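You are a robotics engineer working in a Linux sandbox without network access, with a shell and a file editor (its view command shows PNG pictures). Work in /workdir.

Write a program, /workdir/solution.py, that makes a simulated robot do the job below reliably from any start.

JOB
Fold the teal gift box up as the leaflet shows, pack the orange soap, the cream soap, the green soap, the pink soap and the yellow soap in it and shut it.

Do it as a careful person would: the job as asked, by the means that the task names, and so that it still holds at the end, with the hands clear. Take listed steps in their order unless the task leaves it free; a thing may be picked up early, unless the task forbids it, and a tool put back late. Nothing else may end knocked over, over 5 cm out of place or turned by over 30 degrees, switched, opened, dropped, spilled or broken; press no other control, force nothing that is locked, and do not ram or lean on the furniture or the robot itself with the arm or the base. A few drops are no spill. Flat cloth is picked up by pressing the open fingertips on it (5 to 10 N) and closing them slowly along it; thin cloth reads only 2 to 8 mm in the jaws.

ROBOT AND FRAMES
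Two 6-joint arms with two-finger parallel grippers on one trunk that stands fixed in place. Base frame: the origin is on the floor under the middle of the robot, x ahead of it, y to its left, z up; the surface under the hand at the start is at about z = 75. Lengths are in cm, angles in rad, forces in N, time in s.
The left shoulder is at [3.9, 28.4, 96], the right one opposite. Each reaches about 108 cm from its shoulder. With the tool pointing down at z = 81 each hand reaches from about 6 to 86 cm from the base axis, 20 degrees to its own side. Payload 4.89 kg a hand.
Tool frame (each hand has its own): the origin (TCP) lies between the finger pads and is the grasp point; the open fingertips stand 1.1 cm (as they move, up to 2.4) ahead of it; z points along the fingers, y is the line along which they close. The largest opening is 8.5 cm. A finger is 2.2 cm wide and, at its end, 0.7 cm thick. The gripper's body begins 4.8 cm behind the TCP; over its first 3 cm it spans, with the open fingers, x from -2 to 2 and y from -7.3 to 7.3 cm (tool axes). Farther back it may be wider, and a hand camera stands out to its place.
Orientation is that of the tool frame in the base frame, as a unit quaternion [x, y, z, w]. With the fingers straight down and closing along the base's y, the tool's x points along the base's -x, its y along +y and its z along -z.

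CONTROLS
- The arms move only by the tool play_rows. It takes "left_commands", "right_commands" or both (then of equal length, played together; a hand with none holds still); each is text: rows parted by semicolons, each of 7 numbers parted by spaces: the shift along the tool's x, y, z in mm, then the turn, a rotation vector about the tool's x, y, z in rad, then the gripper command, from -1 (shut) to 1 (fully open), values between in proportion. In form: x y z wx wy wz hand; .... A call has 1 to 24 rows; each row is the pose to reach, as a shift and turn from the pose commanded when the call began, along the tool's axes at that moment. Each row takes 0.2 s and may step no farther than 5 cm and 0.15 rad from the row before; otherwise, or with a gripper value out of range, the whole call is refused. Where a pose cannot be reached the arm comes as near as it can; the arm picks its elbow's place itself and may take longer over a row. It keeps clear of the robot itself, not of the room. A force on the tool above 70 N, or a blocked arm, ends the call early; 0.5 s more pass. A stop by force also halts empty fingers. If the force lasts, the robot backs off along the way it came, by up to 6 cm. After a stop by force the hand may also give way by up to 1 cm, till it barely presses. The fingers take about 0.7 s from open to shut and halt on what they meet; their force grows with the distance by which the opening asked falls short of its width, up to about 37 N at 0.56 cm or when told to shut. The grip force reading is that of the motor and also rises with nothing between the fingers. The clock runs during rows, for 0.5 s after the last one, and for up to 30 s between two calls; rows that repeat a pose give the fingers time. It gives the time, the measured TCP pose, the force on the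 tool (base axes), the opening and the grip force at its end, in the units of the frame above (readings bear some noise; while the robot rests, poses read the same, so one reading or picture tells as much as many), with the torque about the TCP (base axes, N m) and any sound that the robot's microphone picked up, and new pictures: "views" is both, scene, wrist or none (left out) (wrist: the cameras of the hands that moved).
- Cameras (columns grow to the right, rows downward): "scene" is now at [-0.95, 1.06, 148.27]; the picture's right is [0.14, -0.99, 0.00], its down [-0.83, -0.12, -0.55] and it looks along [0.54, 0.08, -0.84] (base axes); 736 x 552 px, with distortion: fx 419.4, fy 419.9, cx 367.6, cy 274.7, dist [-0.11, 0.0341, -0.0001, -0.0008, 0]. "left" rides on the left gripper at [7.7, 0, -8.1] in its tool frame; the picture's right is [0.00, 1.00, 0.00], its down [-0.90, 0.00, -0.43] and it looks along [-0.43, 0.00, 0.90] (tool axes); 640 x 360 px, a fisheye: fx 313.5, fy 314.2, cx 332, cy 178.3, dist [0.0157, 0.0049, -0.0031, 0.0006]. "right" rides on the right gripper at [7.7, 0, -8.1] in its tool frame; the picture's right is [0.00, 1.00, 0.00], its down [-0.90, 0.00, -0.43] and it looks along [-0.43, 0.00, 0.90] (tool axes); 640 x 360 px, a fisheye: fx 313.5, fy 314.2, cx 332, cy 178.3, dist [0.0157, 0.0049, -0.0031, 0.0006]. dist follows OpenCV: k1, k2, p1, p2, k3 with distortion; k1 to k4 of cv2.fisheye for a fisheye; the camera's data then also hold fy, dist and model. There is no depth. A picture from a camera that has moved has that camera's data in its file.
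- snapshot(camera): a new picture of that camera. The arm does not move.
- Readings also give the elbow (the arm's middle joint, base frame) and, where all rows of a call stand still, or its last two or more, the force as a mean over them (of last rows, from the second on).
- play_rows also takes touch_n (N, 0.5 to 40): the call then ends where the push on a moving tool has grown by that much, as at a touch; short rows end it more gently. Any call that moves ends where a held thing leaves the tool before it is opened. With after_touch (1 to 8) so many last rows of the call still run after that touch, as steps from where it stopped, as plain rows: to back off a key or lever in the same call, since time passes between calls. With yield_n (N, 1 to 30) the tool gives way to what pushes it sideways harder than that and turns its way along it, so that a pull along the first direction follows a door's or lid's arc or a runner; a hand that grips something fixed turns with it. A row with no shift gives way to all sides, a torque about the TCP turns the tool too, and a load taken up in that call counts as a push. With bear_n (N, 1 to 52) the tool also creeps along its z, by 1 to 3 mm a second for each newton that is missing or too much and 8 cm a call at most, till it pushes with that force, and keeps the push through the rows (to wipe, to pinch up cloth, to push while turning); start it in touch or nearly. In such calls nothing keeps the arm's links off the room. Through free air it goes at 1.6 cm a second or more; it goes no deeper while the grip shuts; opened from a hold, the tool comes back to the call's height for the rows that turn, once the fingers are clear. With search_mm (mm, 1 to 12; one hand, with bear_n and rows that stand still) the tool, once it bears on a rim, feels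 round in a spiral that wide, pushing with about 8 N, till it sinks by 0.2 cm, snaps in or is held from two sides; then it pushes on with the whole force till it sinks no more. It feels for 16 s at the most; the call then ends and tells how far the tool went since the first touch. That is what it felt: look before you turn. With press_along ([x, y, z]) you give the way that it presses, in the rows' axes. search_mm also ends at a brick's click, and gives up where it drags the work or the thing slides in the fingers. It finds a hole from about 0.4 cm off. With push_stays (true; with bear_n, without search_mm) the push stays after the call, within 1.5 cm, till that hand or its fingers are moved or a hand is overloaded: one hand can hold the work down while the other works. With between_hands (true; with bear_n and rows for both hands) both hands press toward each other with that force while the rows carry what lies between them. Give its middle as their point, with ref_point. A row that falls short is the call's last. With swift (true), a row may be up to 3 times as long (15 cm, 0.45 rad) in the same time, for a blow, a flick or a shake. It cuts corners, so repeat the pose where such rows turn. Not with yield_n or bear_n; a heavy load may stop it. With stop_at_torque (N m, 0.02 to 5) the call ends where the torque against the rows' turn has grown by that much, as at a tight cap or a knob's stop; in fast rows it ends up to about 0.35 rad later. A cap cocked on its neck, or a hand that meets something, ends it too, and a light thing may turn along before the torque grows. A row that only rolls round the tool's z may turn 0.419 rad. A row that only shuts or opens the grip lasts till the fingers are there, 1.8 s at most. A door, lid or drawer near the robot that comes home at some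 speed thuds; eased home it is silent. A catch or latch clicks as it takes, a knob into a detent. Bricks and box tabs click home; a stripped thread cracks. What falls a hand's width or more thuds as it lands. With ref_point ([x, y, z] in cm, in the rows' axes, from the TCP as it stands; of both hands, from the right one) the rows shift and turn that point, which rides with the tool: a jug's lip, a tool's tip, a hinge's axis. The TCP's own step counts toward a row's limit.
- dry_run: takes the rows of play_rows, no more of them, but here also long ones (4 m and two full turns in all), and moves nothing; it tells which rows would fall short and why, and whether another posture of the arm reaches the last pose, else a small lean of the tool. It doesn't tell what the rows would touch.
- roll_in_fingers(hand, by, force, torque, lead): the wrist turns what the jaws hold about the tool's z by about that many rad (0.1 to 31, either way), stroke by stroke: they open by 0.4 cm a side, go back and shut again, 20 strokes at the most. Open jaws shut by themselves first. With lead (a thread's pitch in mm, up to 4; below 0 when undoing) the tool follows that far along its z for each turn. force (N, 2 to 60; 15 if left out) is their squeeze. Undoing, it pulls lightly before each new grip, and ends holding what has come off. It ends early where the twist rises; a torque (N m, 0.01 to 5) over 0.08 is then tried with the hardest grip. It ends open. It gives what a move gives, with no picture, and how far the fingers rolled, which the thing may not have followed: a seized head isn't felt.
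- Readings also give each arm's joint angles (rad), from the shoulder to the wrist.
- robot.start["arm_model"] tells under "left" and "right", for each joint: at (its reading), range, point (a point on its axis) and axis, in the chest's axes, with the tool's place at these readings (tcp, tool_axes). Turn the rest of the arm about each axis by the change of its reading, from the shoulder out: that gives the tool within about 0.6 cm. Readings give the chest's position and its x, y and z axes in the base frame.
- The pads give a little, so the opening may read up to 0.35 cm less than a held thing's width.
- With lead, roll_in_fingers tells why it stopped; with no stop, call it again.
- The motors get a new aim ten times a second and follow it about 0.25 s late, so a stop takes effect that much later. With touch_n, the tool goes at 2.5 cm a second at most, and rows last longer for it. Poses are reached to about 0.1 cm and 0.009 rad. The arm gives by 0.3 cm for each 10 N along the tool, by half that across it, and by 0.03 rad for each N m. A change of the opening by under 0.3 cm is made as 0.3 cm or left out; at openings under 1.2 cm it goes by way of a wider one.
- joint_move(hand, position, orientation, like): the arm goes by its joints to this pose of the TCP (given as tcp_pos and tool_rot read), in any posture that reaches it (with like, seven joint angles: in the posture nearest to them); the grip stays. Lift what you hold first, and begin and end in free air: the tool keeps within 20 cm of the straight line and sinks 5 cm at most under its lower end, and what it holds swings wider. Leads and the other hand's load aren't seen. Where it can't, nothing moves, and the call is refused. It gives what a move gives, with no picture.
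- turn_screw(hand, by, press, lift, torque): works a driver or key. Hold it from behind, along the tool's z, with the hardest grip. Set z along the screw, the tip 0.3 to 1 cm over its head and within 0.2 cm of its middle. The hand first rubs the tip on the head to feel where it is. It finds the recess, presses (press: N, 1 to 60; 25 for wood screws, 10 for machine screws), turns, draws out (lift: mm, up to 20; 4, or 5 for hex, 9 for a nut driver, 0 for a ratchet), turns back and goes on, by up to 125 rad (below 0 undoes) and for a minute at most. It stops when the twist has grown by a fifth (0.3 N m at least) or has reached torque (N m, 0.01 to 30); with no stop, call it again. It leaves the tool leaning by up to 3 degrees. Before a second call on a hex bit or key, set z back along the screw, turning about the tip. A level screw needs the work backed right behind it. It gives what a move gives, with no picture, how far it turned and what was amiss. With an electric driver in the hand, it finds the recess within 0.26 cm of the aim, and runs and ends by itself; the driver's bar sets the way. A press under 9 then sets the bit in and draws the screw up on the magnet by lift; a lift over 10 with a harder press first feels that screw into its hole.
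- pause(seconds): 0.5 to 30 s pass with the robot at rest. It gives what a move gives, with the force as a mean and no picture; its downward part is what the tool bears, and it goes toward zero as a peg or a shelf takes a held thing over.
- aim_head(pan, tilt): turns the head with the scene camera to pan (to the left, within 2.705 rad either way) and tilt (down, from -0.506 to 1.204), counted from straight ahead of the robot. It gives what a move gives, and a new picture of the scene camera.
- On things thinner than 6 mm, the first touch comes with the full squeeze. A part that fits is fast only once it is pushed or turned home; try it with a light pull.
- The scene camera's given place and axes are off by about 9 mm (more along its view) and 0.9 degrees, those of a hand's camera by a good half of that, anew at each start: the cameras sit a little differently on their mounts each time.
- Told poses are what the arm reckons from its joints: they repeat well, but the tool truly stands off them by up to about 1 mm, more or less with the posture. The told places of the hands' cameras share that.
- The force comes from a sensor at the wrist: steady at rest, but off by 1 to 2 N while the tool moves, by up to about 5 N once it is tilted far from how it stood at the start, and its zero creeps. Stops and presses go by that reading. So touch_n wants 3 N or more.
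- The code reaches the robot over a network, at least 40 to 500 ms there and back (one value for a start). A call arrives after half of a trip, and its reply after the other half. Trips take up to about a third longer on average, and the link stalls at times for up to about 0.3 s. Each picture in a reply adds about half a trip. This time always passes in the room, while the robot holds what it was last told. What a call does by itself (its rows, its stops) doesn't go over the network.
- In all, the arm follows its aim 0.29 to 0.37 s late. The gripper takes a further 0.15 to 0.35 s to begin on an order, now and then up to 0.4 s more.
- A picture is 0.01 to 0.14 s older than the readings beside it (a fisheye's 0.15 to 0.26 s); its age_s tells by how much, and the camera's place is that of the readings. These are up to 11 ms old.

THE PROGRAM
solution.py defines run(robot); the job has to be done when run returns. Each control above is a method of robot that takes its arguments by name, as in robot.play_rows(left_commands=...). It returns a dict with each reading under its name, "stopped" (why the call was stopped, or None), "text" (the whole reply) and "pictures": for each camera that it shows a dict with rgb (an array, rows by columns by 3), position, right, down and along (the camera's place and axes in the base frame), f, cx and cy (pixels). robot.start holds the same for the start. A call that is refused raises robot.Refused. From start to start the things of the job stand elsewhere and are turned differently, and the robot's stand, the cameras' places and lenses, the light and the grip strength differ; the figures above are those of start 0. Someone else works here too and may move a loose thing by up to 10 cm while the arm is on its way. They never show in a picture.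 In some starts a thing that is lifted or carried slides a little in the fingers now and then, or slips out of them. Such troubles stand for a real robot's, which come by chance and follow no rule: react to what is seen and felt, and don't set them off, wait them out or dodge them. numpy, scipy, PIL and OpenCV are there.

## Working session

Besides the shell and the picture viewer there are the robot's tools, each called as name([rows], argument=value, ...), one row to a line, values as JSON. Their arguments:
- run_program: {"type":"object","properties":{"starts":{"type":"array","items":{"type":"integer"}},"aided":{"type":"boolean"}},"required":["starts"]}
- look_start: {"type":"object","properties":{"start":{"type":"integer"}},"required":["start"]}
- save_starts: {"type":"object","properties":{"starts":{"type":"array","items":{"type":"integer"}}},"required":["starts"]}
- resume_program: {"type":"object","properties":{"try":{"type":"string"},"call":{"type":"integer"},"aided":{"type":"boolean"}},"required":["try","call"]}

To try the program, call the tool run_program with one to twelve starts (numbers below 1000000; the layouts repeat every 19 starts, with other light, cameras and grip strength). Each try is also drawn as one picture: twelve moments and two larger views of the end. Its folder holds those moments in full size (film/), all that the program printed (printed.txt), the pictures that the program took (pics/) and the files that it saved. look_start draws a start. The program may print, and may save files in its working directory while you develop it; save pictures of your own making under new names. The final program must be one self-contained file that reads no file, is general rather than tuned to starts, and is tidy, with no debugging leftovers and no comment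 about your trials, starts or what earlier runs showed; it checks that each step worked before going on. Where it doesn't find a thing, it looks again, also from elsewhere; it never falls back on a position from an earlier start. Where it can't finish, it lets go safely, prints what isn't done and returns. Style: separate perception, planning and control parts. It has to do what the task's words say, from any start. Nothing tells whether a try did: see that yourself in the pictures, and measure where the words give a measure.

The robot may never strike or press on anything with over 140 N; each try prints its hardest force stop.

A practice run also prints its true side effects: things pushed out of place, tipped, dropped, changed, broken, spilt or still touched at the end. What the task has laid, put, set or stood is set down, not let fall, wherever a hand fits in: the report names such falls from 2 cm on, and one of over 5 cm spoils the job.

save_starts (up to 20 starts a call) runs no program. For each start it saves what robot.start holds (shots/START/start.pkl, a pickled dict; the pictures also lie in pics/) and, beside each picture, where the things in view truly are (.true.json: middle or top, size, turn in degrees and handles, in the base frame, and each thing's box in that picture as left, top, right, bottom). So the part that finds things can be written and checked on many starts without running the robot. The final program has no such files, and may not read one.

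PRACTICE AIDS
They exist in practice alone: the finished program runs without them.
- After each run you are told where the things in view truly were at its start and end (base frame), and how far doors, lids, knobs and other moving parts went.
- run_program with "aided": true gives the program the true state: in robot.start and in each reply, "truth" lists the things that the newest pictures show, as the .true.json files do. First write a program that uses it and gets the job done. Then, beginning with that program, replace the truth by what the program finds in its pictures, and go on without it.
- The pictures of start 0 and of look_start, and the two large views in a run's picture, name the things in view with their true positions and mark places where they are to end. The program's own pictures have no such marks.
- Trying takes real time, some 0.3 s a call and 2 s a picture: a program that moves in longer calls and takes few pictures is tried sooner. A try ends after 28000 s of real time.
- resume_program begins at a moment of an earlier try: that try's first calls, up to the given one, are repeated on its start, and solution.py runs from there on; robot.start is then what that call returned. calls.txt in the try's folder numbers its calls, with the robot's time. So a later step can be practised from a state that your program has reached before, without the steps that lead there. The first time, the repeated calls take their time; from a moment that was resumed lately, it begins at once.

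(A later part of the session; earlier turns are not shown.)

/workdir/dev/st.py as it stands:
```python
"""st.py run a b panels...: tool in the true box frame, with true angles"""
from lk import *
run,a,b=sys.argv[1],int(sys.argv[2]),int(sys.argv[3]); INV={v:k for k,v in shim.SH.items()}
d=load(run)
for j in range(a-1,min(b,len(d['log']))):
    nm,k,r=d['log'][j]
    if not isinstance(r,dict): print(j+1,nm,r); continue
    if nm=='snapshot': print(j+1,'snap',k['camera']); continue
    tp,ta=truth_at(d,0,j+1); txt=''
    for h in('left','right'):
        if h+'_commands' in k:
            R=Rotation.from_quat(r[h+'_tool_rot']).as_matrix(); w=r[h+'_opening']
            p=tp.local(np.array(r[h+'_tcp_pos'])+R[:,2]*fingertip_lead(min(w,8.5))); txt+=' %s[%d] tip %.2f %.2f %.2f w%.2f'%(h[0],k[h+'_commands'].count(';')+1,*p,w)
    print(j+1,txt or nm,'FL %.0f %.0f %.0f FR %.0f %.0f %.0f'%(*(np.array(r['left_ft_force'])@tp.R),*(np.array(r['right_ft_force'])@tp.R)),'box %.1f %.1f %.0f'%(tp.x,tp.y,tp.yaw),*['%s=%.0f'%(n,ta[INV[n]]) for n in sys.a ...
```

```bash
cd /workdir/dev; python3 st.py 058_start26 268 277 BW LID FLAP FL; grep -E '^\[(26[0-9]|27[0-9]|28[01])\]' ../runs/058_start26/trace.txt | cut -c1-120; echo; grep -E '^\[(1[6-9][0-9]|20[0-5])\]' ../runs/058_start22/trace.txt | cut -c1-120; python3 st.py 058_start22 172 203 BW LID FLAP RW | grep -v snap
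```

```text
268 snap left
269  l[7] tip -2.87 -7.71 10.07 w5.04 FL 0 -1 -1 FR 0 -0 0 box 29.9 4.6 -80 BW=4 LID=-0 FLAP=84 FL=0  
270 snap left
271  l[4] tip -2.92 -7.81 5.88 w5.04 FL 0 -0 -0 FR -0 0 0 box 29.9 4.6 -80 BW=4 LID=-0 FLAP=84 FL=0  
272  l[4] tip -2.88 -7.81 5.12 w5.04 FL -1 -0 5 FR 0 -0 0 box 29.9 4.6 -80 BW=4 LID=-0 FLAP=84 FL=0  
273  r[17] tip 2.80 31.82 0.44 w0.04 FL -0 -0 1 FR 1 0 3 box 30.0 4.6 -80 BW=4 LID=-0 FLAP=84 FL=0 stopped in row 17 (right hand): the forc 
274  l[7] tip -2.92 -8.48 9.12 w5.04 FL 1 0 -1 FR 1 0 2 box 30.0 4.6 -80 BW=4 LID=-0 FLAP=84 FL=0  
275  l[7] tip -2.90 -8.44 25.97 w5.04 FL 0 0 -1 FR 1 0 2 box 30.0 4.6 -80 BW=4 LID=-0 FLAP=84 FL=0  
276  r[8] tip 2.78 33.12 4.15 w2.02 FL -0 0 -1 FR 1 0 0 box 30.0 4.6 -80 BW=4 LID=-0 FLAP=84 FL=0  
277  r[8] tip 2.72 33.06 25.77 w2.02 FL 0 -0 -0 FR 0 -1 0 box 30.0 4.6 -80 BW=4 LID=-0 FLAP=84 FL=0  
[265]   look sup 0.42 err 0.26 0.18 0.2 FLAP=84(115)
[268]   look sup 0.54 err -0.01 0.21 0.3 FL=0(0) FLAP=84(115) WT=90(83)
[268] stand_lid t=739
[270]   look sup 0.57 err -0.07 0.13 0.3 WT=90(83) IW=89(97) FLAP=84(115)
[273]   STOP stopped in row 17 (right hand): the force on the tool passed its limit at 70 N (
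[277] !! Trying again: stopped in row 17 (right hand): the force on the tool passed its limit at 70 N (the readings are 

[163]   look sup 0.64 err -0.10 -0.16 0.1 WT=89(83) IW=90(97)
[170]   look sup 0.49 err 0.10 -0.03 0.5 IW=90(97) WT=89(83)
[182] look FAILED
[186] !! Trying again: lost sight of the box
[190]   look sup 0.63 err -0.07 -0.06 0.6 WT=89(83) IW=90(97) BW=29(27)
[190] raise_back t=500
[190]   slide 1 (33 15 -94) (30 8 -85)
[193]   look sup 0.64 err -0.11 -0.09 0.6 WT=89(83) IW=90(97)
[199]   look sup 0.61 err -0.10 -0.16 0.3 WT=89(83) IW=90(97) LB=91(87)
[205]   look sup 0.37 err 0.13 -0.35 0.9 IW=90(97) WT=89(83)
172  l[4] tip -1.10 30.79 0.68 w4.52 FL 0 0 0 FR 1 -8 32 box 33.1 15.0 -95 BW=0 LID=-0 FLAP=0 RW=0  
173  l[3] tip -1.08 30.86 0.29 w4.52 FL 0 -1 3 FR 1 -7 32 box 33.1 15.0 -95 BW=0 LID=-0 FLAP=0 RW=0  
174  l[9] tip -1.14 29.85 0.38 w4.72 FL 1 16 -0 FR 1 -8 32 box 33.1 15.0 -95 BW=0 LID=0 FLAP=1 RW=0  
175  l[17] tip -1.10 30.56 2.61 w4.52 FL -0 -0 -0 FR 1 -8 32 box 33.1 15.0 -95 BW=0 LID=-0 FLAP=20 RW=0  
176  l[9] tip -1.10 29.64 1.14 w3.28 FL -0 6 1 FR 1 -8 32 box 33.1 15.0 -95 BW=0 LID=-0 FLAP=28 RW=0  
177  l[24] tip -1.02 22.03 17.63 w3.24 FL 0 2 -0 FR 0 -7 32 box 33.1 15.0 -95 BW=34 LID=-0 FLAP=25 RW=0  
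178  l[23] tip -0.94 5.24 23.57 w3.24 FL -0 1 1 FR 0 -6 32 box 33.1 15.0 -95 BW=82 LID=-0 FLAP=24 RW=0  
179  l[16] tip -0.98 30.98 14.69 w3.24 FL 0 0 1 FR 0 -7 32 box 33.1 15.1 -95 BW=30 LID=-0 FLAP=20 RW=0  
180  l[7] tip -8.91 20.08 24.01 w4.52 FL 0 -0 -0 FR 0 -7 32 box 33.1 15.1 -95 BW=30 LID=-0 FLAP=20 RW=0  
183  l[7] tip -8.91 20.05 28.00 w4.52 FL 0 -1 -0 FR -0 -6 31 box 33.1 15.1 -95 BW=30 LID=-0 FLAP=20 RW=0  
184  l[3] tip -8.89 20.04 28.01 w4.52 FL 1 0 -0 FR -0 -6 32 box 33.1 15.1 -95 BW=30 LID=-0 FLAP=20 RW=0  
185  r[8] tip 2.66 1.27 2.98 w0.00 FL 0 0 -0 FR -2 0 -1 box 33.0 14.6 -95 BW=29 LID=-0 FLAP=20 RW=0  
186  r[8] tip 2.68 1.23 25.86 w0.00 FL 1 -0 -1 FR -1 0 -1 box 33.0 14.6 -95 BW=29 LID=-0 FLAP=20 RW=0  
187  l[14] tip -14.30 -1.92 24.00 w4.52 FL 1 -0 0 FR -1 1 -1 box 33.0 14.6 -95 BW=29 LID=-0 FLAP=20 RW=0  
188  r[13] tip 13.72 -1.78 23.98 w4.56 FL 0 0 0 FR 1 0 1 box 33.0 14.6 -95 BW=29 LID=-0 FLAP=20 RW=0  
191  l[7] tip -29.53 4.59 28.01 w4.52 FL 1 -0 -0 FR 0 0 1 box 33.0 14.6 -95 BW=29 LID=-0 FLAP=20 RW=0  
192  r[6] tip 10.56 0.09 10.99 w4.04 FL 1 0 0 FR 0 0 0 box 33.0 14.6 -95 BW=29 LID=-0 FLAP=20 RW=0  
194  r[6] tip 10.51 0.07 2.18 w4.04 FL 1 -0 -0 FR 1 0 0 box 33.0 14.6 -95 BW=29 LID=-0 FLAP=20 RW=0  
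195  r[1] tip 10.61 0.08 2.00 w0.28 FL 1 -0 -0 FR 1 1 0 box 33.0 14.7 -95 BW=29 LID=-0 FLAP=20 RW=0  
196  r[6] tip 10.61 -0.05 1.99 w0.28 FL 1 -1 -0 FR 1 0 0 box 30.1 7.5 -85 BW=29 LID=-0 FLAP=20 RW=0  
197  r[1] tip 10.61 -0.05 2.02 w2.48 FL 0 -0 -0 FR 0 0 0 box 30.1 7.5 -85 BW=29 LID=-0 FLAP=20 RW=0  
198  r[5] tip 10.65 -0.05 13.03 w2.48 FL 0 -0 -0 FR 1 0 0 box 30.1 7.5 -85 BW=29 LID=-0 FLAP=20 RW=0  
200  l[13] tip -9.10 19.83 24.02 w4.52 FL 0 -0 0 FR 0 -0 0 box 30.1 7.5 -85 BW=29 LID=-0 FLAP=20 RW=0  
201  r[13] tip 1.39 1.44 12.44 w0.00 FL 0 -0 0 FR -1 -0 -0 box 30.1 7.5 -85 BW=29 LID=-0 FLAP=20 RW=0  
202  r[4] tip 1.32 1.33 1.63 w0.00 FL 0 -0 -0 FR -1 0 -1 box 30.1 7.5 -85 BW=29 LID=-0 FLAP=20 RW=0  
203  r[6] tip 1.30 1.44 0.70 w0.00 FL 0 0 0 FR 1 -6 32 box 30.1 7.5 -85 BW=29 LID=-0 FLAP=20 RW=0  
```

```bash
cd /workdir; wc -l src/*; cat dev/faults.json; cat src/a_model.py
```

```text
  161 src/a_model.py
  261 src/b_perception.py
  212 src/c_things.py
  459 src/d_planning.py
  147 src/e_control.py
  720 src/f_job.py
 1960 total
{"4": {"pinch": 1, "green": [10.2, -2, 0]}, "7": {"draw": 1, "noflap": 1}, "0": {"cream": [11.2, -2, 0]}, "1": {"cream": [-6, 3, 20]}, "3": {"green": [-2.0, 0.2, 0]}, "5": {"orange": [9.6, 0, 10]}, "6": {"noflap": 1}, "11": {"pink": [4, -7.0, 0]}, "12": {"yellow": [12.0, 1, 25]}, "14": {}, "17": {"yellow": [7.5, 0.5, 0]}, "18": {}}"""Fold the teal gift box, pack the five soaps in it and shut it.

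The file has five parts: the model (frames and the card's cutting pattern), perception, planning,
control, and the job that strings them together.  Lengths are in cm, forces in N, angles in degrees.
The box frame has its origin on the table under the middle of the box's floor, with U along the
front wall, V toward the lid and Z up.
"""
import math
import re
import time
from collections import namedtuple
from contextlib import contextmanager, suppress
from functools import cached_property

import cv2
import numpy as np
from scipy import ndimage, sparse
from scipy.sparse.csgraph import dijkstra
from scipy.spatial.transform import Rotation

# ======================================================================================================
# Model
# ======================================================================================================

U, V, Z = np.eye(3)
HANDS = {-1: 'left', 1: 'right'}
TABLE_HEIGHT = 75.0
CARD = 0.3
HALF = CARD / 2
SOAP = np.array([6.0, 4.2, 2.2])
BOARD_HEIGHT = 0.7

Pose = namedtuple('Pose', 'p R gap')
Panel = namedtuple('Panel', 'parent hinge out outline')


class Failure(Exception):
    """A step did not work."""


def cos(deg):
    return math.cos(math.radians(deg))


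def sin(deg):
    return math.sin(math.radians(deg))


def unit(v):
    v = np.asarray(v, float)
    return v / np.maximum(np.linalg.norm(v, axis=-1, keepdims=True), 1e-9)


def turn(axis, deg):
    return Rotation.from_rotvec(np.asarray(axis, float) * math.radians(deg)).as_matrix()


def wrap(deg, period=360):
    return (deg + period / 2) % period - period / 2


class Place:
    """A frame that lies flat, at x, y, z in the base frame and turned by yaw."""

    def __init__(self, x, y, yaw, z):
        self.x, self.y, self.yaw, self.z = x, y, yaw, z
        self.origin = np.array([x, y, z], float)
        self.R = turn(Z, yaw)

    def points(self, local):
        return np.asarray(local, float) @ self.R.T + self.origin

    def local(self, points):
        return (np.asarray(points, float) - self.origin) @ self.R

    def pose(self, pose):
        return Pose(self.points(pose.p), self.R @ pose.R, pose.gap)

    def apart(self, other, arm=15.0):
        """How far the two frames are apart, counting a turn at the end of the given arm."""
        return math.hypot(self.x - other.x, self.y - other.y) + arm * abs(math.radians(wrap(self.yaw - other.yaw)))


def cutting_pattern():
    """The panels of the flat blank, parents first.  The floor's own angle tips the tray about its back edge."""
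    def band(v0, v1, u0, u1=None):
        u1 = u0 if u1 is None else u1
        return [(-u0, v0), (u0, v0), (u1, v1), (-u1, v1)]

    panels = {
        'floor': Panel(None, (0, 8.15), -V, band(-8.15, 8.15, 10.65)),
        'front wall': Panel('floor', (0, -8.15), -V, band(-8.15, -12.95, 10.75)),
        'wall top': Panel('front wall', (0, -12.95), -V, band(-12.95, -13.6, 10.3)),
        'inner wall': Panel('wall top', (0, -13.6), -V, band(-13.6, -18.15, 10.3, 10.0)),
        'back wall': Panel('floor', (0, 8.15), V, band(8.15, 13.0, 10.55)),
        'lid': Panel('back wall', (0, 13.0), V, band(13.0, 28.3, 10.2)),
        'flap': Panel('lid', (0, 28.3), V, band(28.3, 32.2, 9.2, 8.7)),
    }
    side = [(10.65, -7.85), (15.45, -7.85), (15.45, 7.85), (10.65, 7.85)]
    ear = [(10.9, 7.85), (15.15, 7.85), (15.15, 11.8), (14.15, 13.6), (10.9, 13.6)]
    wing = [(10.2, 13.7), (12.1, 14.7), (13.5, 16.4), (14.05, 18.3), (14.05, 26.3), (12.9, 28.0), (10.2, 28.0)]
    for s, name in HANDS.items():
        panels[name + ' side'] = Panel('floor', (s * 10.65, 0), s * U, [(s * u, v) for u, v in side])
        panels[name + ' wing'] = Panel('lid', (s * 10.2, 22.3), s * U, [(s * u, v) for u, v in wing])
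        for t, end in ((-1, ' front ear'), (1, ' back ear')):
            panels[name + end] = Panel(name + ' side', (s * 13, t * 7.85), t * V, [(s * u, t * v) for u, v in ear])
    for name, panel in panels.items():
        outline = np.array([(u, v, HALF) for u, v in panel.outline])
        if np.cross(outline[1] - outline[0], outline[2] - outline[1])[2] < 0:
            outline = outline[::-1]
        panels[name] = panel._replace(hinge=np.array([*panel.hinge, HALF]), outline=outline)
    return panels


PANELS = cutting_pattern()
FLAT = {name: 0.0 for name in PANELS}
LOCKED_FRONT = {'front wall': 90.0, 'wall top': 83.0, 'inner wall': 97.0, 'left side': 89.5, 'right side': 89.5,
                'left front ear': 90.0, 'right front ear': 90.0}


def panel_frames(angles):
    """For each panel the rotation and shift that take it from the flat blank to where it stands."""
    frames = {None: (np.eye(3), np.zeros(3))}
    for name, panel in PANELS.items():
        R, t = frames[panel.parent]
        fold = turn(np.cross(panel.out, Z), angles[name])
        frames[name] = (R @ fold, t + R @ (panel.hinge - fold @ panel.hinge))
    del frames[None]
    return frames


class Rim:
    """Points along the edges of all panels, with the direction of each edge."""

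    def __init__(self, spacing):
        points, along, owner = [], [], []
        for index, panel in enumerate(PANELS.values()):
            for a, b in zip(panel.outline, np.roll(panel.outline, -1, axis=0)):
                count = round(np.linalg.norm(b - a) / spacing)
                points += [a + (b - a) * (k + 0.5) / count for k in range(count)]
                along += [unit(b - a)] * count
                owner += [index] * count
        self.points, self.along, self.owner = np.array(points), np.array(along), np.array(owner)
        beyond = self.points + 0.05 * np.cross(self.along, Z)
        self.cut = ~np.any([inside(panel.outline, beyond) for panel in PANELS.values()], axis=0)

    def folded(self, angles):
        """The points, their edges' directions and their panels' normals in the box frame."""
        frames = list(panel_frames(angles).values())
        R = np.array([R for R, _ in frames])[self.owner]
        t = np.array([t for _, t in frames])[self.owner]
        return np.einsum('nij,nj->ni', R, self.points) + t, np.einsum('nij,nj->ni', R, self.along), R[:, :, 2]


def inside(outline, points, margin=0.0):
    """Which points lie within a convex, counter-clockwise outline (in its plane)."""
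    inward = unit(np.cross(Z, np.roll(outline, -1, axis=0) - outline))
    return np.all(points @ inward.T - np.sum(outline * inward, axis=1) > margin, axis=1)


FINE_RIM, COARSE_RIM = Rim(0.6), Rim(2.5)
```

```bash
cd /workdir; cat src/d_planning.py
```

```text
# ======================================================================================================
# Planning: paths of the hands, all in the box frame
# ======================================================================================================

FINGER_WIDTH, FINGER_THICKNESS = 2.2, 0.7
WALL = 4.85


def fingertip_lead(gap):
    """How far the fingertips stand ahead of the TCP."""
    return math.sqrt(5.75 ** 2 - (3.7 - (8.5 - gap) / 2) ** 2) - 3.34


def tip_pose(tip, x, z=-Z, gap=0.0):
    """The middle between the fingertips is at `tip`; x and z are the tool's axes."""
    z = unit(z)
    x = unit(x - np.dot(x, z) * z)
    return Pose(np.asarray(tip, float) - z * fingertip_lead(gap), np.column_stack([x, np.cross(z, x), z]), gap)


def pad_pose(tip, out, x, lean, gap):
    """The end of the pad on the side `out` is at `tip`, and the hand leans to that side."""
    pose = tip_pose(tip, x, -Z * cos(lean) - out * sin(lean), gap)
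    return shifted(pose, -pose.R[:, 1] * np.sign(pose.R[:, 1] @ out) * gap / 2)


def shifted(pose, by):
    return pose._replace(p=pose.p + by)


def resting(side, v=0.0, height=14.0):
    """Beside the box and above it, with the camera looking along it."""
    return tip_pose((side * 14, v, height), -V, gap=4.5)


def holding(u, v, away, lean, height):
    """Shut fingers over a point of the card, leaning away from the work."""
    away = unit(away)
    return tip_pose((u, v, height + FINGER_WIDTH / 2 * sin(lean)), away, -Z * cos(lean) - away * sin(lean))


class Crease:
    """A crease of a panel that lies flat, worked with the outer pad of a half open hand."""

    def __init__(self, hinge, out, x, length):
        self.hinge, self.out, self.x, self.length = np.array([*hinge, HALF]), out, x, length

    def point(self, angle, radius):
        """On the panel's outer face."""
        along, outer = self.out * cos(angle) + Z * sin(angle), self.out * sin(angle) - Z * cos(angle)
        return self.hinge + along * radius + outer * HALF

    def at_edge(self, angle, away, height):
        return pad_pose(self.point(angle, self.length + away) + Z * (height + 0.07), self.out, self.x, 6, 4.5)

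    def at_face(self, angle, radius=None):
        radius = radius or self.length - 0.9
        return pad_pose(self.point(angle, radius), self.out, self.x, np.interp(angle, [90, 150], [25, 0]), 3.2)

    def wedge(self, height=0.4, depth=0.7):
        """The pad slips under the lifted edge."""
        return [pad_pose(self.hinge + self.out * (self.length + away) + Z * (z - HALF), self.out, self.x, 25, 3.2)
                for away, z in ((1.2, 1.2), (0.6, height), (-depth, height))]

    def arc(self, start, end, radius=None):
        return [self.at_face(a, radius) for a in np.linspace(start, end, max(2, round(abs(end - start) / 10) + 1))]


SIDES = {s: Crease((s * 10.65, 0), s * U, -V, 4.8) for s in HANDS}
WINGS = {s: Crease((s * 10.2, 22.3), s * U, -V, 3.85) for s in HANDS}
FLAPS = {s: Crease((s, 28.3), V, s * U, 3.9) for s in HANDS}
INNER_WALL = Crease((0, -13.25), -V, U, 4.9)
FRONT = Crease((0, -8.15), -V, U, 10.0)
BACKS = {s: Crease((s, 8.15), V, s * U, 24.05) for s in HANDS}


def at_ear(side, end, angle):
    """Shut fingers against the outer face of an ear that is turned in by the angle."""
    along = end * V * cos(angle) - side * U * sin(angle)
    outer = end * V * sin(angle) + side * U * cos(angle)
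    tip = np.array([side * 10.65, end * 7.85, np.interp(angle, [0, 110], [0.7, 2.2])]) + 4.0 * along
    tip += outer * (HALF + FINGER_WIDTH / 2 * abs(outer[0]) + 0.75 * abs(outer[1]))
    return tip_pose(tip, side * U, -Z - side * U * np.interp(angle, [0, 90], [0.14, 0]))


def on_side_wall(side, height, gap):
    return tip_pose((side * 10.65, 0, height), -V, gap=gap)


def knuckle(v, z, lean):
    """The inner corner of the shut fingertips is at v, z in front of the box."""
    return shifted(pad_pose((0, v, z), -V, U, lean, 0.0), 0.72 * (-V * cos(lean) - Z * sin(lean)))


def raising_front():
    return [knuckle(-8.3 - 7.6 * cos(a), HALF + 7.6 * sin(a), 25) for a in np.linspace(20, 88, 10)]


def rolling_front():
    """Push the inner wall over the ears, and open the hand astride the wall."""
    def over(angle, radius):
        return -8.0 + radius * sin(angle) - 0.3 * cos(angle), 5.0 + radius * cos(angle) + 0.3 * sin(angle)

    path = [knuckle(*over(a, np.interp(a, [0, 50], [2.9, 4.0])), np.interp(a, [0, 75], [25, 11]))
            for a in np.linspace(10, 75, 8)]
    path += [path[-1]] * 3
    for gap in np.linspace(0.6, 4.8, 8):
        path += [pad_pose((0, *over(75, 3.5)), V, U, -11, gap)] * 2
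    return path + [path[-1]] * 3


def catching_front(angle):
    """Raise a front wall that stands at the angle with its inner wall bent already, with the hand astride both."""
    def outside(angle, radius, lean, gap):
        return pad_pose(FRONT.point(angle, radius), -V, U, lean, gap)

    path = [shifted(outside(angle - 6, 6.0, 36, 8.0), Z * z) for z in np.linspace(10, 0, 7)]
    path += [outside(a, 4.1, 36, 8.0) for a in np.linspace(min(angle + 8, 90), 90, 8)]
    return path + [outside(90, 4.1, 36, 4.5)] * 6 + [outside(90, 4.1, lean, 4.3) for lean in np.linspace(31, 11, 5)]


def drawing_down():
    """Astride the front wall, draw the inner wall down."""
    path = []
    for a in (90, 105, 120, 135, 150):
        v, z = -7.5 + 3.3 * sin(a) - HALF * cos(a), 4.95 + 3.3 * cos(a) + HALF * sin(a)
        gap = v + 8.3 + np.interp(a, [90, 135, 180], [0.4, 0, -0.3])
        path += [pad_pose((0, v, z), V, U, -np.interp(a, [90, 150], [11, 0]), gap)] * 6
    return path


def astride_front(v, z, gap):
    return tip_pose((0, v, z), U, gap=gap)


def pinching_front():
    steps = ((-7.0, 1.4, 2.6), (-7.0, 0.6, 2.6), (-7.3, 0.6, 2.0), (-7.5, 0.7, 1.6), (-7.7, 0.9, 1.2),
             (-7.8, 1.1, 0.8), (-7.8, 1.1, 0.0))
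    return [astride_front(*step) for step in steps for _ in range(6)]


def on_wall_top(height):
    return holding(-7.5, -7.6, -U, 20, height)


def behind(side, v, z, lean, deeper=0.0):
    """The side of the shut fingers faces the lid's outside, with their end at v, z."""
    along, across = -Z * cos(lean) - V * sin(lean), V * cos(lean) - Z * sin(lean)
    twist = 25 if side < 0 else 0
    tip = np.array([side * 3, v, z]) + across * (FINGER_WIDTH / 2 * cos(twist) + FINGER_THICKNESS * sin(twist))
    return tip_pose(tip + along * deeper, across * cos(twist) + side * U * sin(twist), along)


def behind_back(side, angle, radius, lean, deeper=0.0):
    return behind(side, *BACKS[side].point(angle, radius)[1:], lean, deeper)


def tilting_lid(side, start, end):
    """Raise the back wall by the lid, and bend the lid forward till it points at the angle `end`."""
    low = [behind_back(side, a, np.interp(a, [45, 85], [20.2, 16]), 20, np.interp(a, [3, 11, 45, 70], [0.6, 2.5, 2.5, 0]))
           for a in np.linspace(start, 85, 16)]
    return low + [behind(side, 8.15 + 10 * cos(a) + HALF * sin(a), 5 + 10 * sin(a) - HALF * cos(a),
                         np.interp(a, [90, 130], [20, 15])) for a in np.linspace(95, end, 4)]


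def on_front_wall(side, v, z):
    """Half open fingers that stand on the front wall: they hold the tray and guide the flap."""
    return tip_pose((side * 3, v, z), -V, -Z * cos(8) + V * sin(8), 5.0)


BESIDE_LID = tip_pose((-16, 11, 24), -V, gap=4.5)


def at_corner(side, tilt, fold, away=0.0, higher=0.0):
    """One finger behind the lid, which points at the angle `tilt`, the other behind the wing, turned by `fold`."""
    gap, reach = 4.5, 2.7
    wall = min(90, 47 + (tilt - 55) * 0.85)
    hinge = np.array([0, 8.15 + WALL * cos(wall), HALF + WALL * sin(wall)])
    along, inner = V * cos(tilt) + Z * sin(tilt), Z * cos(tilt) - V * sin(tilt)
    wing, wing_outer = side * U * cos(fold) + inner * sin(fold), side * U * sin(fold) - inner * cos(fold)
    on_wing = hinge + along * np.interp(tilt, [55, 90], [13.5, 12.5]) + side * U * 10.2 + wing * reach
    on_lid = on_wing - (inner * reach + along * np.interp(tilt, [90, 155], [0, 2.2])) * sin(fold)
    on_lid = on_lid - side * U * math.sqrt(gap ** 2 - np.sum((on_lid - on_wing) ** 2))
    y = unit(on_wing - on_lid)
    z = -Z - side * U * 0.2 - V * np.interp(tilt, [55, 85, 110], [0.62, 0.3, 0.1])
    z = unit(z - (z @ y) * y)
    x = np.cross(y, z) * np.sign(np.cross(y, z) @ (side * U + V))

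    def foremost(finger, direction):
        return max((finger * y * (gap / 2 + t) + x * k * FINGER_WIDTH / 2) @ direction
                   for t in (0, FINGER_THICKNESS) for k in (-1, 1))

    tip = (on_lid + on_wing) / 2 + x * FINGER_WIDTH / 2
    tip = tip + inner * (inner @ (on_lid - tip) - HALF - away - foremost(-1, inner))
    if fold > 30:
        tip = tip + side * U * (wing_outer @ (on_wing - tip) + HALF + foremost(1, -wing_outer)) / max(sin(fold), 0.7)
    return tip_pose(tip + Z * higher, -x, z, gap)


# ======================================================================================================
# Planning: taking and placing the soaps
# ======================================================================================================

# Where the soaps go in the box; the fingers always close along U there.
SPOTS = [Place(u, v, yaw, CARD) for u, v, yaw in (
    (-6.1, 3.4, -90), (0, 3.4, -90), (-3.9, -3.0, 0), (6.1, 3.4, -90), (3.9, -3.0, 0))]
TRAY_WALLS = [((s * 10.65, 0), (1.5, 16.3)) for s in HANDS] + [((0, -7.8), (21.3, 2.0))]


class Grip:
    """A way to take a soap from above; `heading` is the direction of the tool's x in the soap's frame."""

    def __init__(self, soap, heading):
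        self.soap, self.heading = soap, heading
        self.width = soap.size[1 if heading % 180 == 0 else 0]
        self.depth = max(0.5, soap.size[2] - 2.4)

    def pose(self, higher=0.0, wider=0.0):
        pose = tip_pose((0, 0, self.depth + higher), turn(Z, self.heading) @ U, gap=self.width + max(wider, 0))
        return self.soap.place.pose(pose)._replace(gap=self.width + wider)

    def room(self, blocks):
        """How far the half open fingertips stay from the blocks, each a place and a size."""
        tips = [(x, s * (self.width / 2 + y), 0) for x in (-1.1, 0, 1.1) for y in (0.8, 1.8) for s in (-1, 1)]
        tips = self.soap.place.points(np.array(tips) @ turn(Z, self.heading).T)
        return min((np.max(abs(place.local(tips)[:, :2]) - np.array(size[:2]) / 2, axis=1).min() for place, size in blocks),
                   default=np.inf)


def choose_grip(soap, spots, blocks, arm, table):
    """The grip with room for the fingers, the hand and the arm, and the first free spot that suits it."""
    def merit(option):
        grip, rank = option
        pose = grip.pose(wider=1.6)
        above = min(table.clearance(centre) - radius for centre, radius in arm.balls(*pose)[2:] if radius > 2)
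        return (min(grip.room(blocks), 0.6) + min(arm.leeway(pose.p, pose.R), 1) + 0.3 * min(above, 1)
                - 0.05 * rank - 0.001 * abs(arm.roll(pose.p, pose.R)))

    grip, rank = max(((Grip(soap, side - spot.yaw), rank) for rank, spot in enumerate(spots) for side in (-90, 90)),
                     key=merit)
    return grip, spots[rank]


# ======================================================================================================
# Planning: where the box has to lie for each stage, and how it gets there
# ======================================================================================================

# The poses that the hands take, the points that need the table under them, and poses that are taken together.
Stage = namedtuple('Stage', 'poses footing pairs', defaults=((),))

FOOTING = [(u, v, 0) for u in (-7, 7) for v in (-6, 6)]


def slide_stage(s):
    return Stage([(s, on_side_wall(s, 3.0, 2.0)), (s, on_side_wall(s, 11.0, 2.0))], FOOTING)


def side_stage(s):
    poses = [(s, pose) for pose in (resting(s), SIDES[s].at_edge(0, 0.9, 0), *SIDES[s].wedge())]
    return Stage(poses + [(-s, holding(-3 * s, 0, -s * U, 20, 0))], [(s * 17, 0, 0), *FOOTING])


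def ear_stage(s):
    poses = [(s, at_ear(s, end, angle)) for end in (-1, 1) for angle in (-40, 20, 60)]
    return Stage(poses + [(s, resting(s)), (-s, holding(-3 * s, 0, -s * U, 20, 0))], FOOTING)


def wing_stage(s):
    poses = [(s, pose) for pose in (resting(s, 22), WINGS[s].at_edge(0, 0.9, 0), *WINGS[s].wedge())]
    return Stage(poses + [(-s, holding(-3 * s, 22, -s * U, 20, 0))], [(s * 16, 22, 0), *FOOTING])


def back_stage(s):
    poses = [(s, pose) for pose in (FLAPS[s].at_edge(0, 0.9, 0), FLAPS[s].wedge()[0], BACKS[s].at_face(40, 22.8),
                                    behind(s, 31, 12, 20), *tilting_lid(s, 8, 112)[::6], holding(s * 3, 22, s * U, 20, 0))]
    poses += [(-s, pose) for pose in (holding(-1.5 * s, 1.5, (-s, -0.2, 0), 24, 0), holding(-2 * s, 19, -s * U - V, 25, 0),
                                      on_front_wall(-s, -7.9, 5), resting(-s, -2))]
    together = {s: tilting_lid(s, 8, 112)[0], -s: on_front_wall(-s, -7.9, 5)}
    return Stage(poses, [(3 * s, 34, 0), *FOOTING], [together])


FRONT_STAGE = Stage([(1, INNER_WALL.at_edge(0, 0.9, 0)), (1, FRONT.wedge()[0]), (1, knuckle(-20, 4, 25)),
                     (-1, holding(-3, 3, V - U, 20, 0)), (-1, on_wall_top(4))], [(-1, -20, 0), (1, -20, 0)],
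                    [{1: knuckle(-20, 4, 25), -1: holding(-3, 3, V - U, 20, 0)}])
SHUT_STAGE = Stage([(1, at_corner(1, 55, 0, 5, 1)), (-1, at_corner(-1, 90, 0, 3, 5)), (-1, at_corner(-1, 90, 0)),
                    (-1, BESIDE_LID),
                    *[(s, at_corner(s, 155, 95)) for s in HANDS], (-1, on_front_wall(-1, -12, 6)), (-1, resting(-1, -4)),
                    (1, tip_pose((16, 18, 0), -V, gap=4.5)), (1, tip_pose((11, -3, 0), -V, gap=4.5))],
                   [(u, -12, 0) for u in (-11, 11)])


class Arm:
    """The reach of one arm and the room that it takes up."""

    def __init__(self, model, chest):
        point, axis = np.array(model['point']), np.array(model['axis'])
        normal, tool_z = axis[1], np.array(model['tool_axes'])[2]

        def in_plane(v):
            return np.linalg.norm(v - normal * (v @ normal))

        wrist = point[6] + tool_z * ((point[5] - point[6]) @ tool_z)
        self.base = point[0] + chest
        self.upper, self.fore = in_plane(point[3] - point[1]), in_plane(point[4] - point[3])
        self.link, self.hand = in_plane(wrist - point[4]), np.linalg.norm(model['tcp'] - wrist)
        self.offset = (wrist - point[0]) @ normal * np.sign(np.cross(wrist - point[0], normal)[2])

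    def joints(self, p, R):
        """The wrist's middle, the joint before it and the normal of the arm's plane."""
        wrist = p - self.hand * R[..., 2]
        dx, dy = np.moveaxis((wrist - self.base)[..., :2], -1, 0)
        azimuth = np.arctan2(dy, dx) - np.arcsin(np.clip(self.offset / np.hypot(dx, dy), -1, 1))
        normal = np.stack([-np.sin(azimuth), np.cos(azimuth), np.zeros_like(azimuth)], axis=-1)
        return wrist, wrist - self.link * unit(np.cross(R[..., 2], normal)), normal

    def roll(self, p, R):
        wrist, joint, _ = self.joints(p, R)
        return np.degrees(np.arctan2(*[np.sum((joint - wrist) * R[..., k], axis=-1) for k in (1, 0)]))

    def leeway(self, p, R):
        """How far a pose is within the arm's limits, roughly in cm."""
        wrist, joint, _ = self.joints(p, R)
        stretch = np.sqrt(np.maximum(np.sum((joint - self.base) ** 2, axis=-1) - self.offset ** 2, 0))
        over_trunk = np.maximum(wrist[..., 2] - self.base[2] - 7, 0) / 2
        return np.min([self.upper + self.fore - 1 - stretch, (172 - abs(self.roll(p, R))) / 3,
                       np.linalg.norm((wrist - self.base)[..., :2], axis=-1) - 27 + over_trunk,
                       wrist[..., 0] - self.base[0] - 9.5 + over_trunk], axis=0)

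    def within(self, pose):
        """The pose, moved toward the middle of the arm's reach if it lies outside."""
        radial = (pose.p - self.base) * (1, 1, 0)
        inward = unit(radial) * np.sign(52 - np.linalg.norm(radial))
        options = (shifted(pose, inward * k) for k in np.arange(0, 15, 0.5))
        return next((option for option in options if self.leeway(option.p, option.R) > -0.5), pose)

    def balls(self, p, R, gap):
        """Centres and radii of balls that cover the hand and the wrist."""
        wrist, joint, normal = self.joints(p, R)
        parts = [((0, s * y, z), radius) for s in (-1, 1)
                 for y, z, radius in ((gap / 2, 1.3, 1.2), (gap / 2 + 0.8, -2.0, 1.5), (gap / 4 + 3.2, -6.0, 2.2))]
        parts += [((0, 0, -10), 4.5), ((7.7, 0, -9), 3.0), ((0, 0, -17), 5.0)]
        return [(p + R @ centre, radius) for centre, radius in parts] + [
            (wrist, 6.0), (joint, 6.0), (joint - self.offset * normal, 6.0)]

    def limbs(self, p, R):
        """Points along the upper arm and the forearm."""
        _, joint, normal = self.joints(p, R)
        aside = self.offset * normal
        span = joint - aside - self.base
        length = np.minimum(np.linalg.norm(span, axis=-1, keepdims=True), self.upper + self.fore)
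        along = (self.upper ** 2 - self.fore ** 2 + length ** 2) / (2 * length)
        elbow = unit(span) * along + np.cross(unit(span), normal) * np.sqrt(np.maximum(self.upper ** 2 - along ** 2, 0))
        return [self.base + point for k in np.linspace(0, 1, 9) for point in (aside + elbow * k, elbow + (span - elbow) * k)]

    def whole(self, pose):
        """Balls that cover the whole arm."""
        return self.balls(*pose) + [(centre, 7.0) for centre in (self.base, *self.limbs(pose.p, pose.R))]


class Layout:
    """Chooses places on the table for the box, folded by the given angles, and ways to slide it there."""
    XS, YS, YAWS = np.arange(24, 66, 1.5), np.arange(-15, 52, 1.5), np.arange(-180, 180, 5.0)
    AMPLE, ENOUGH = 3.0, 1.5

    def __init__(self, table, arms, angles):
        self.table, self.arms, self.angles = table, arms, angles
        self.outer = COARSE_RIM.cut | (COARSE_RIM.owner == 0)
        self.nodes = np.stack(np.meshgrid(self.XS, self.YS, self.YAWS, indexing='ij'), axis=-1).reshape(-1, 3)

    def frames(self, nodes):
        R = Rotation.from_rotvec(np.radians(nodes[:, 2:]) * Z).as_matrix()
        return np.column_stack([nodes[:, :2], np.full(len(nodes), self.table.z)]), R

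    def spread(self, nodes, points):
        origin, R = self.frames(nodes)
        return origin[:, None] + np.asarray(points, float) @ R.transpose(0, 2, 1)

    def card_margin(self, nodes):
        return self.table.clearance(self.spread(nodes, COARSE_RIM.folded(self.angles)[0][self.outer])).min(axis=1)

    def margin(self, nodes, stage):
        """The least room, in cm, that each of these places leaves for the stage."""
        origin, R = self.frames(nodes)
        margins = [self.card_margin(nodes) + 0.5, self.table.support(self.spread(nodes, stage.footing)).min(axis=1)]
        for side, pose in stage.poses:
            p, tool = origin + R @ pose.p, R @ pose.R
            margins.append(self.arms[side].leeway(p, tool))
            margins += [self.table.clearance(c) - radius for c, radius in self.arms[side].balls(p, tool, pose.gap)]
        for pair in stage.pairs:
            poses = {s: (origin + R @ pose.p, R @ pose.R) for s, pose in pair.items()}
            margins += [np.linalg.norm(a - b, axis=1) - 10.5 for s in HANDS
                        for a in self.arms[s].limbs(*poses[s]) for b in self.arms[-s].joints(*poses[-s])[:2]]
        return np.min(margins, axis=0)

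    def square(self):
        """The places at which the box faces the robot, more or less."""
        return self.nodes[abs(wrap(self.nodes[:, 2] + 90)) <= 20]

    def margin_at(self, place, stage):
        return self.margin(np.array([[place.x, place.y, place.yaw]]), stage)[0]

    def best_place(self, stages, now):
        """The place for the first of the stages, with an eye on the later ones; `now` if that will do."""
        nodes = self.square()
        margin = self.margin(nodes, stages[0])
        if self.margin_at(now, stages[0]) >= min(self.ENOUGH, margin.max() - 0.7) and abs(wrap(now.yaw + 90)) < 23:
            return now
        fair = margin >= min(self.ENOUGH + 0.7, margin.max())
        nodes, margin = nodes[fair], margin[fair]
        merit = np.minimum(margin, self.AMPLE) - 0.03 * abs(nodes[:, 2] + 90)
        merit -= 0.02 * np.hypot(nodes[:, 0] - now.x, nodes[:, 1] - now.y)
        still = np.ones(len(nodes), bool)
        for stage in stages[1:]:
            still &= self.margin(nodes, stage) > self.ENOUGH + 0.3
            merit += 0.7 * still
        return Place(*nodes[np.argmax(merit)], now.z)

    def first_fold(self, now):
        """The side to fold first, and the nearest place for that which needs no turn of the flat blank."""
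        shifts = np.array([(x, y, 0) for x in range(-14, 15) for y in range(-14, 15)], float)
        nodes, way = shifts + (now.x, now.y, now.yaw), np.linalg.norm(shifts, axis=1)
        passable = self.card_margin(nodes - shifts / 2) >= min(0.5, self.card_margin(nodes[way == 0])[0])
        merits = {s: np.minimum(self.margin(nodes, side_stage(s)), 1.0 + (way > 0)) - 0.06 * way - 1.4 * (way > 0)
                  - 100 * ~passable for s in HANDS}
        side = max(HANDS, key=lambda s: merits[s].max() + 0.01 * s)
        return side, Place(*nodes[np.argmax(merits[side])], now.z)

    def carrier(self, sides, start, goal):
        """Of the side walls that stand, the one at which a hand has most room to slide the box."""
        return max(sides, key=lambda s: min(self.margin_at(start, slide_stage(s)), self.margin_at(goal, slide_stage(s)),
                                            self.AMPLE) + 0.1 * s)

    def way(self, start, goal, side):
        """Places through which the box, gripped by a side wall, can slide from start to goal."""
        shape = (len(self.XS), len(self.YS), len(self.YAWS))
        room = self.margin(self.nodes, slide_stage(side))
        toll = 1 + 4 * np.maximum(self.AMPLE - room, 0) ** 2 + 300 * np.maximum(0.5 - room, 0)
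        index = np.arange(len(self.nodes)).reshape(shape)
        rows, columns, costs = [], [], []
        for step in np.array(list(np.ndindex(3, 3, 3)))[14:] - 1:
            other = np.roll(index, -step, axis=(0, 1, 2)).ravel()
            near = np.hypot(*(self.nodes[other, :2] - self.nodes[:, :2]).T) < 3
            rows.append(index.ravel()[near])
            columns.append(other[near])
            costs.append(np.linalg.norm(step) * (toll + toll[other])[near])
        graph = sparse.csr_matrix((np.concatenate(costs), (np.concatenate(rows), np.concatenate(columns))),
                                  shape=(index.size, index.size))
        first, last = (np.argmin(np.hypot(*(self.nodes[:, :2] - (p.x, p.y)).T) + abs(wrap(self.nodes[:, 2] - p.yaw)))
                       for p in (start, goal))
        _, previous = dijkstra(graph, directed=False, indices=last, return_predecessors=True)
        chain = [first]
        while chain[-1] != last:
            chain.append(previous[chain[-1]])
        path = np.vstack([(start.x, start.y, start.yaw), self.nodes[chain[1:-1]], (goal.x, goal.y, goal.yaw)])
        path[:, 2] = np.degrees(np.unwrap(np.radians(path[:, 2])))
        path[1:-1] = (path[:-2] + path[1:-1] + path[2:]) / 3
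        return [Place(*node, start.z) for node in path]
```

```bash
cd /workdir; cat src/e_control.py
```

```text
# ======================================================================================================
# Control
# ======================================================================================================

class Stopped(Failure):
    """A move was ended by a touch, by a force, or by the loss of what the hand held."""


class OutOfReach(Failure):
    """A move ended short of its goal."""


class Hands:
    """Moves the two hands along poses in the base frame.  A side is -1 (left) or 1 (right)."""
    ROWS = 24

    def __init__(self, robot):
        self.robot, self.reply, self.heard, self.loaded = robot, robot.start, '', False
        chest = np.array(robot.start['chest position'])
        self.arms = {s: Arm(robot.start['arm_model'][name], chest) for s, name in HANDS.items()}
        self.aim = {s: self.measured(s) for s in HANDS}
        self.zero = {s: np.zeros(3) for s in HANDS}

    def reading(self, side, name):
        return np.array(self.reply[f'{HANDS[side]}_{name}'], float)

    def measured(self, side):
        return Pose(self.reading(side, 'tcp_pos'), Rotation.from_quat(self.reading(side, 'tool_rot')).as_matrix(),
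                    min(8.5, float(self.reading(side, 'opening'))))

    def force(self, side):
        return self.reading(side, 'ft_force') - self.zero[side]

    def astray(self, side):
        """How far the hand is from where it was sent, in cm; a turn counts as 10 cm for each rad."""
        now, aim = self.measured(side), self.aim[side]
        return max(np.linalg.norm(now.p - aim.p), 10 * Rotation.from_matrix(now.R.T @ aim.R).magnitude())

    def tare(self, side):
        """In free air: take the force as zero, and the hand to be where it reads."""
        self.zero[side] = self.reading(side, 'ft_force')
        if self.astray(side) > 0.15:
            self.resync(side)

    def resync(self, *sides):
        self.aim.update({s: self.measured(s)._replace(gap=self.aim[s].gap) for s in sides})

    def take(self, reply):
        self.reply = reply
        self.heard += str(reply.get('heard') or '')

    def wait(self, seconds):
        self.take(self.robot.pause(seconds=seconds))

    def rows(self, side, poses):
        p, R, _ = self.aim[side]
        return ';'.join('%.2f %.2f %.2f %.5f %.5f %.5f %.4f' % (
            *((pose.p - p) @ R * 10), *Rotation.from_matrix(R.T @ pose.R).as_rotvec(),
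            np.clip(pose.gap / 4.25 - 1, -1, 1)) for pose in poses)

    @contextmanager
    def carrying(self):
        """Meanwhile it is a mishap when a thing leaves the fingers."""
        self.loaded = True
        try:
            yield
        finally:
            self.loaded = False

    def play(self, paths, touch=None):
        """Play paths of equal length, one row a pose.  Gives what is left of them where card slid out of a hand."""
        options = {'touch_n': touch} if touch else {}
        length = len(next(iter(paths.values())))
        for first in range(0, length, self.ROWS):
            parts = {s: path[first:first + self.ROWS] for s, path in paths.items()}
            commands = {HANDS[s] + '_commands': self.rows(s, part) for s, part in parts.items()}
            try:
                self.take(self.robot.play_rows(**commands, **options))
            except self.robot.Refused as refusal:
                raise Failure(f'a move was refused: {refusal}') from refusal
            self.aim.update({s: part[-1] for s, part in parts.items()})
            if stop := self.reply['stopped']:
                meant = {s: paths.get(s, [self.aim[s]] * length) for s in HANDS}
                self.resync(*HANDS)
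                row = re.search(r'row (\d+).*left the tool', stop)
                if self.loaded or not row:
                    raise Stopped(stop)
                return {s: path[min(first + int(row[1]), length) - 1:] for s, path in meant.items()}
            if any('out of reach' in key for key in self.reply) and max(map(self.astray, paths)) > 0.4:
                self.resync(*paths)
                raise OutOfReach('a pose is out of reach')
        return {}

    def in_rows(self, waypoints, step):
        """Straight paths from waypoint to waypoint, with both hands in step if both have waypoints."""
        paths = {s: [self.aim[s]] for s in waypoints}
        for goals in zip(*waypoints.values()):
            legs = [(path[-1], goal) for path, goal in zip(paths.values(), goals)]
            turns = [Rotation.from_matrix(a.R.T @ b.R).as_rotvec() for a, b in legs]
            count = math.ceil(max(1, *[np.linalg.norm(b.p - a.p) / step for a, b in legs],
                                  *[np.linalg.norm(w) / 0.14 for w in turns]))
            for path, (a, b), w in zip(paths.values(), legs, turns):
                path += [Pose(a.p + (b.p - a.p) * k, a.R @ Rotation.from_rotvec(w * k).as_matrix(), b.gap)
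                         for k in np.arange(1, count + 1) / count]
        return {s: path[1:] for s, path in paths.items()}

    def follow(self, waypoints, step=4.0, touch=None):
        """Go through the waypoints; a call that ends early as card slides through the fingers is taken up again."""
        for _ in range(8):
            if not (waypoints := self.play(self.in_rows(waypoints, step), touch)):
                return
        raise Stopped('the card keeps catching in the fingers')

    def go(self, side, poses, step=4.0, touch=None):
        self.follow({side: poses}, step, touch)

    def touches(self, side, poses, force, step=0.5):
        """Go on till something is touched; False if nothing was."""
        try:
            self.go(side, poses, step, force)
        except Stopped:
            return True
        return False

    def travel(self, side, goal, height):
        """Rise to the height, cross over while turning the way that the wrist allows, and come down.

        The hand ends as near to the goal as the arm reaches.
        """
        start, arm = self.aim[side], self.arms[side]
        goal = arm.within(goal)
        over = [shifted(pose, Z * max(0.0, height - pose.p[2])) for pose in (start, goal)]
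        roll = arm.roll(goal.p, goal.R) - arm.roll(start.p, start.R)
        if abs(roll) > 120:
            over.insert(1, Pose((over[0].p + over[1].p) / 2, start.R @ turn(Z, -roll / 2), goal.gap))
        for _ in range(2):
            with suppress(OutOfReach):
                return self.go(side, [arm.within(pose) for pose in over] + [goal])
            over = over[-1:]

    def rise(self, side, height):
        self.travel(side, shifted(self.aim[side], Z * max(0.0, height - self.aim[side].p[2])), 0)

    def balls(self):
        return [ball for s, arm in self.arms.items() for ball in arm.whole(self.measured(s))]
```

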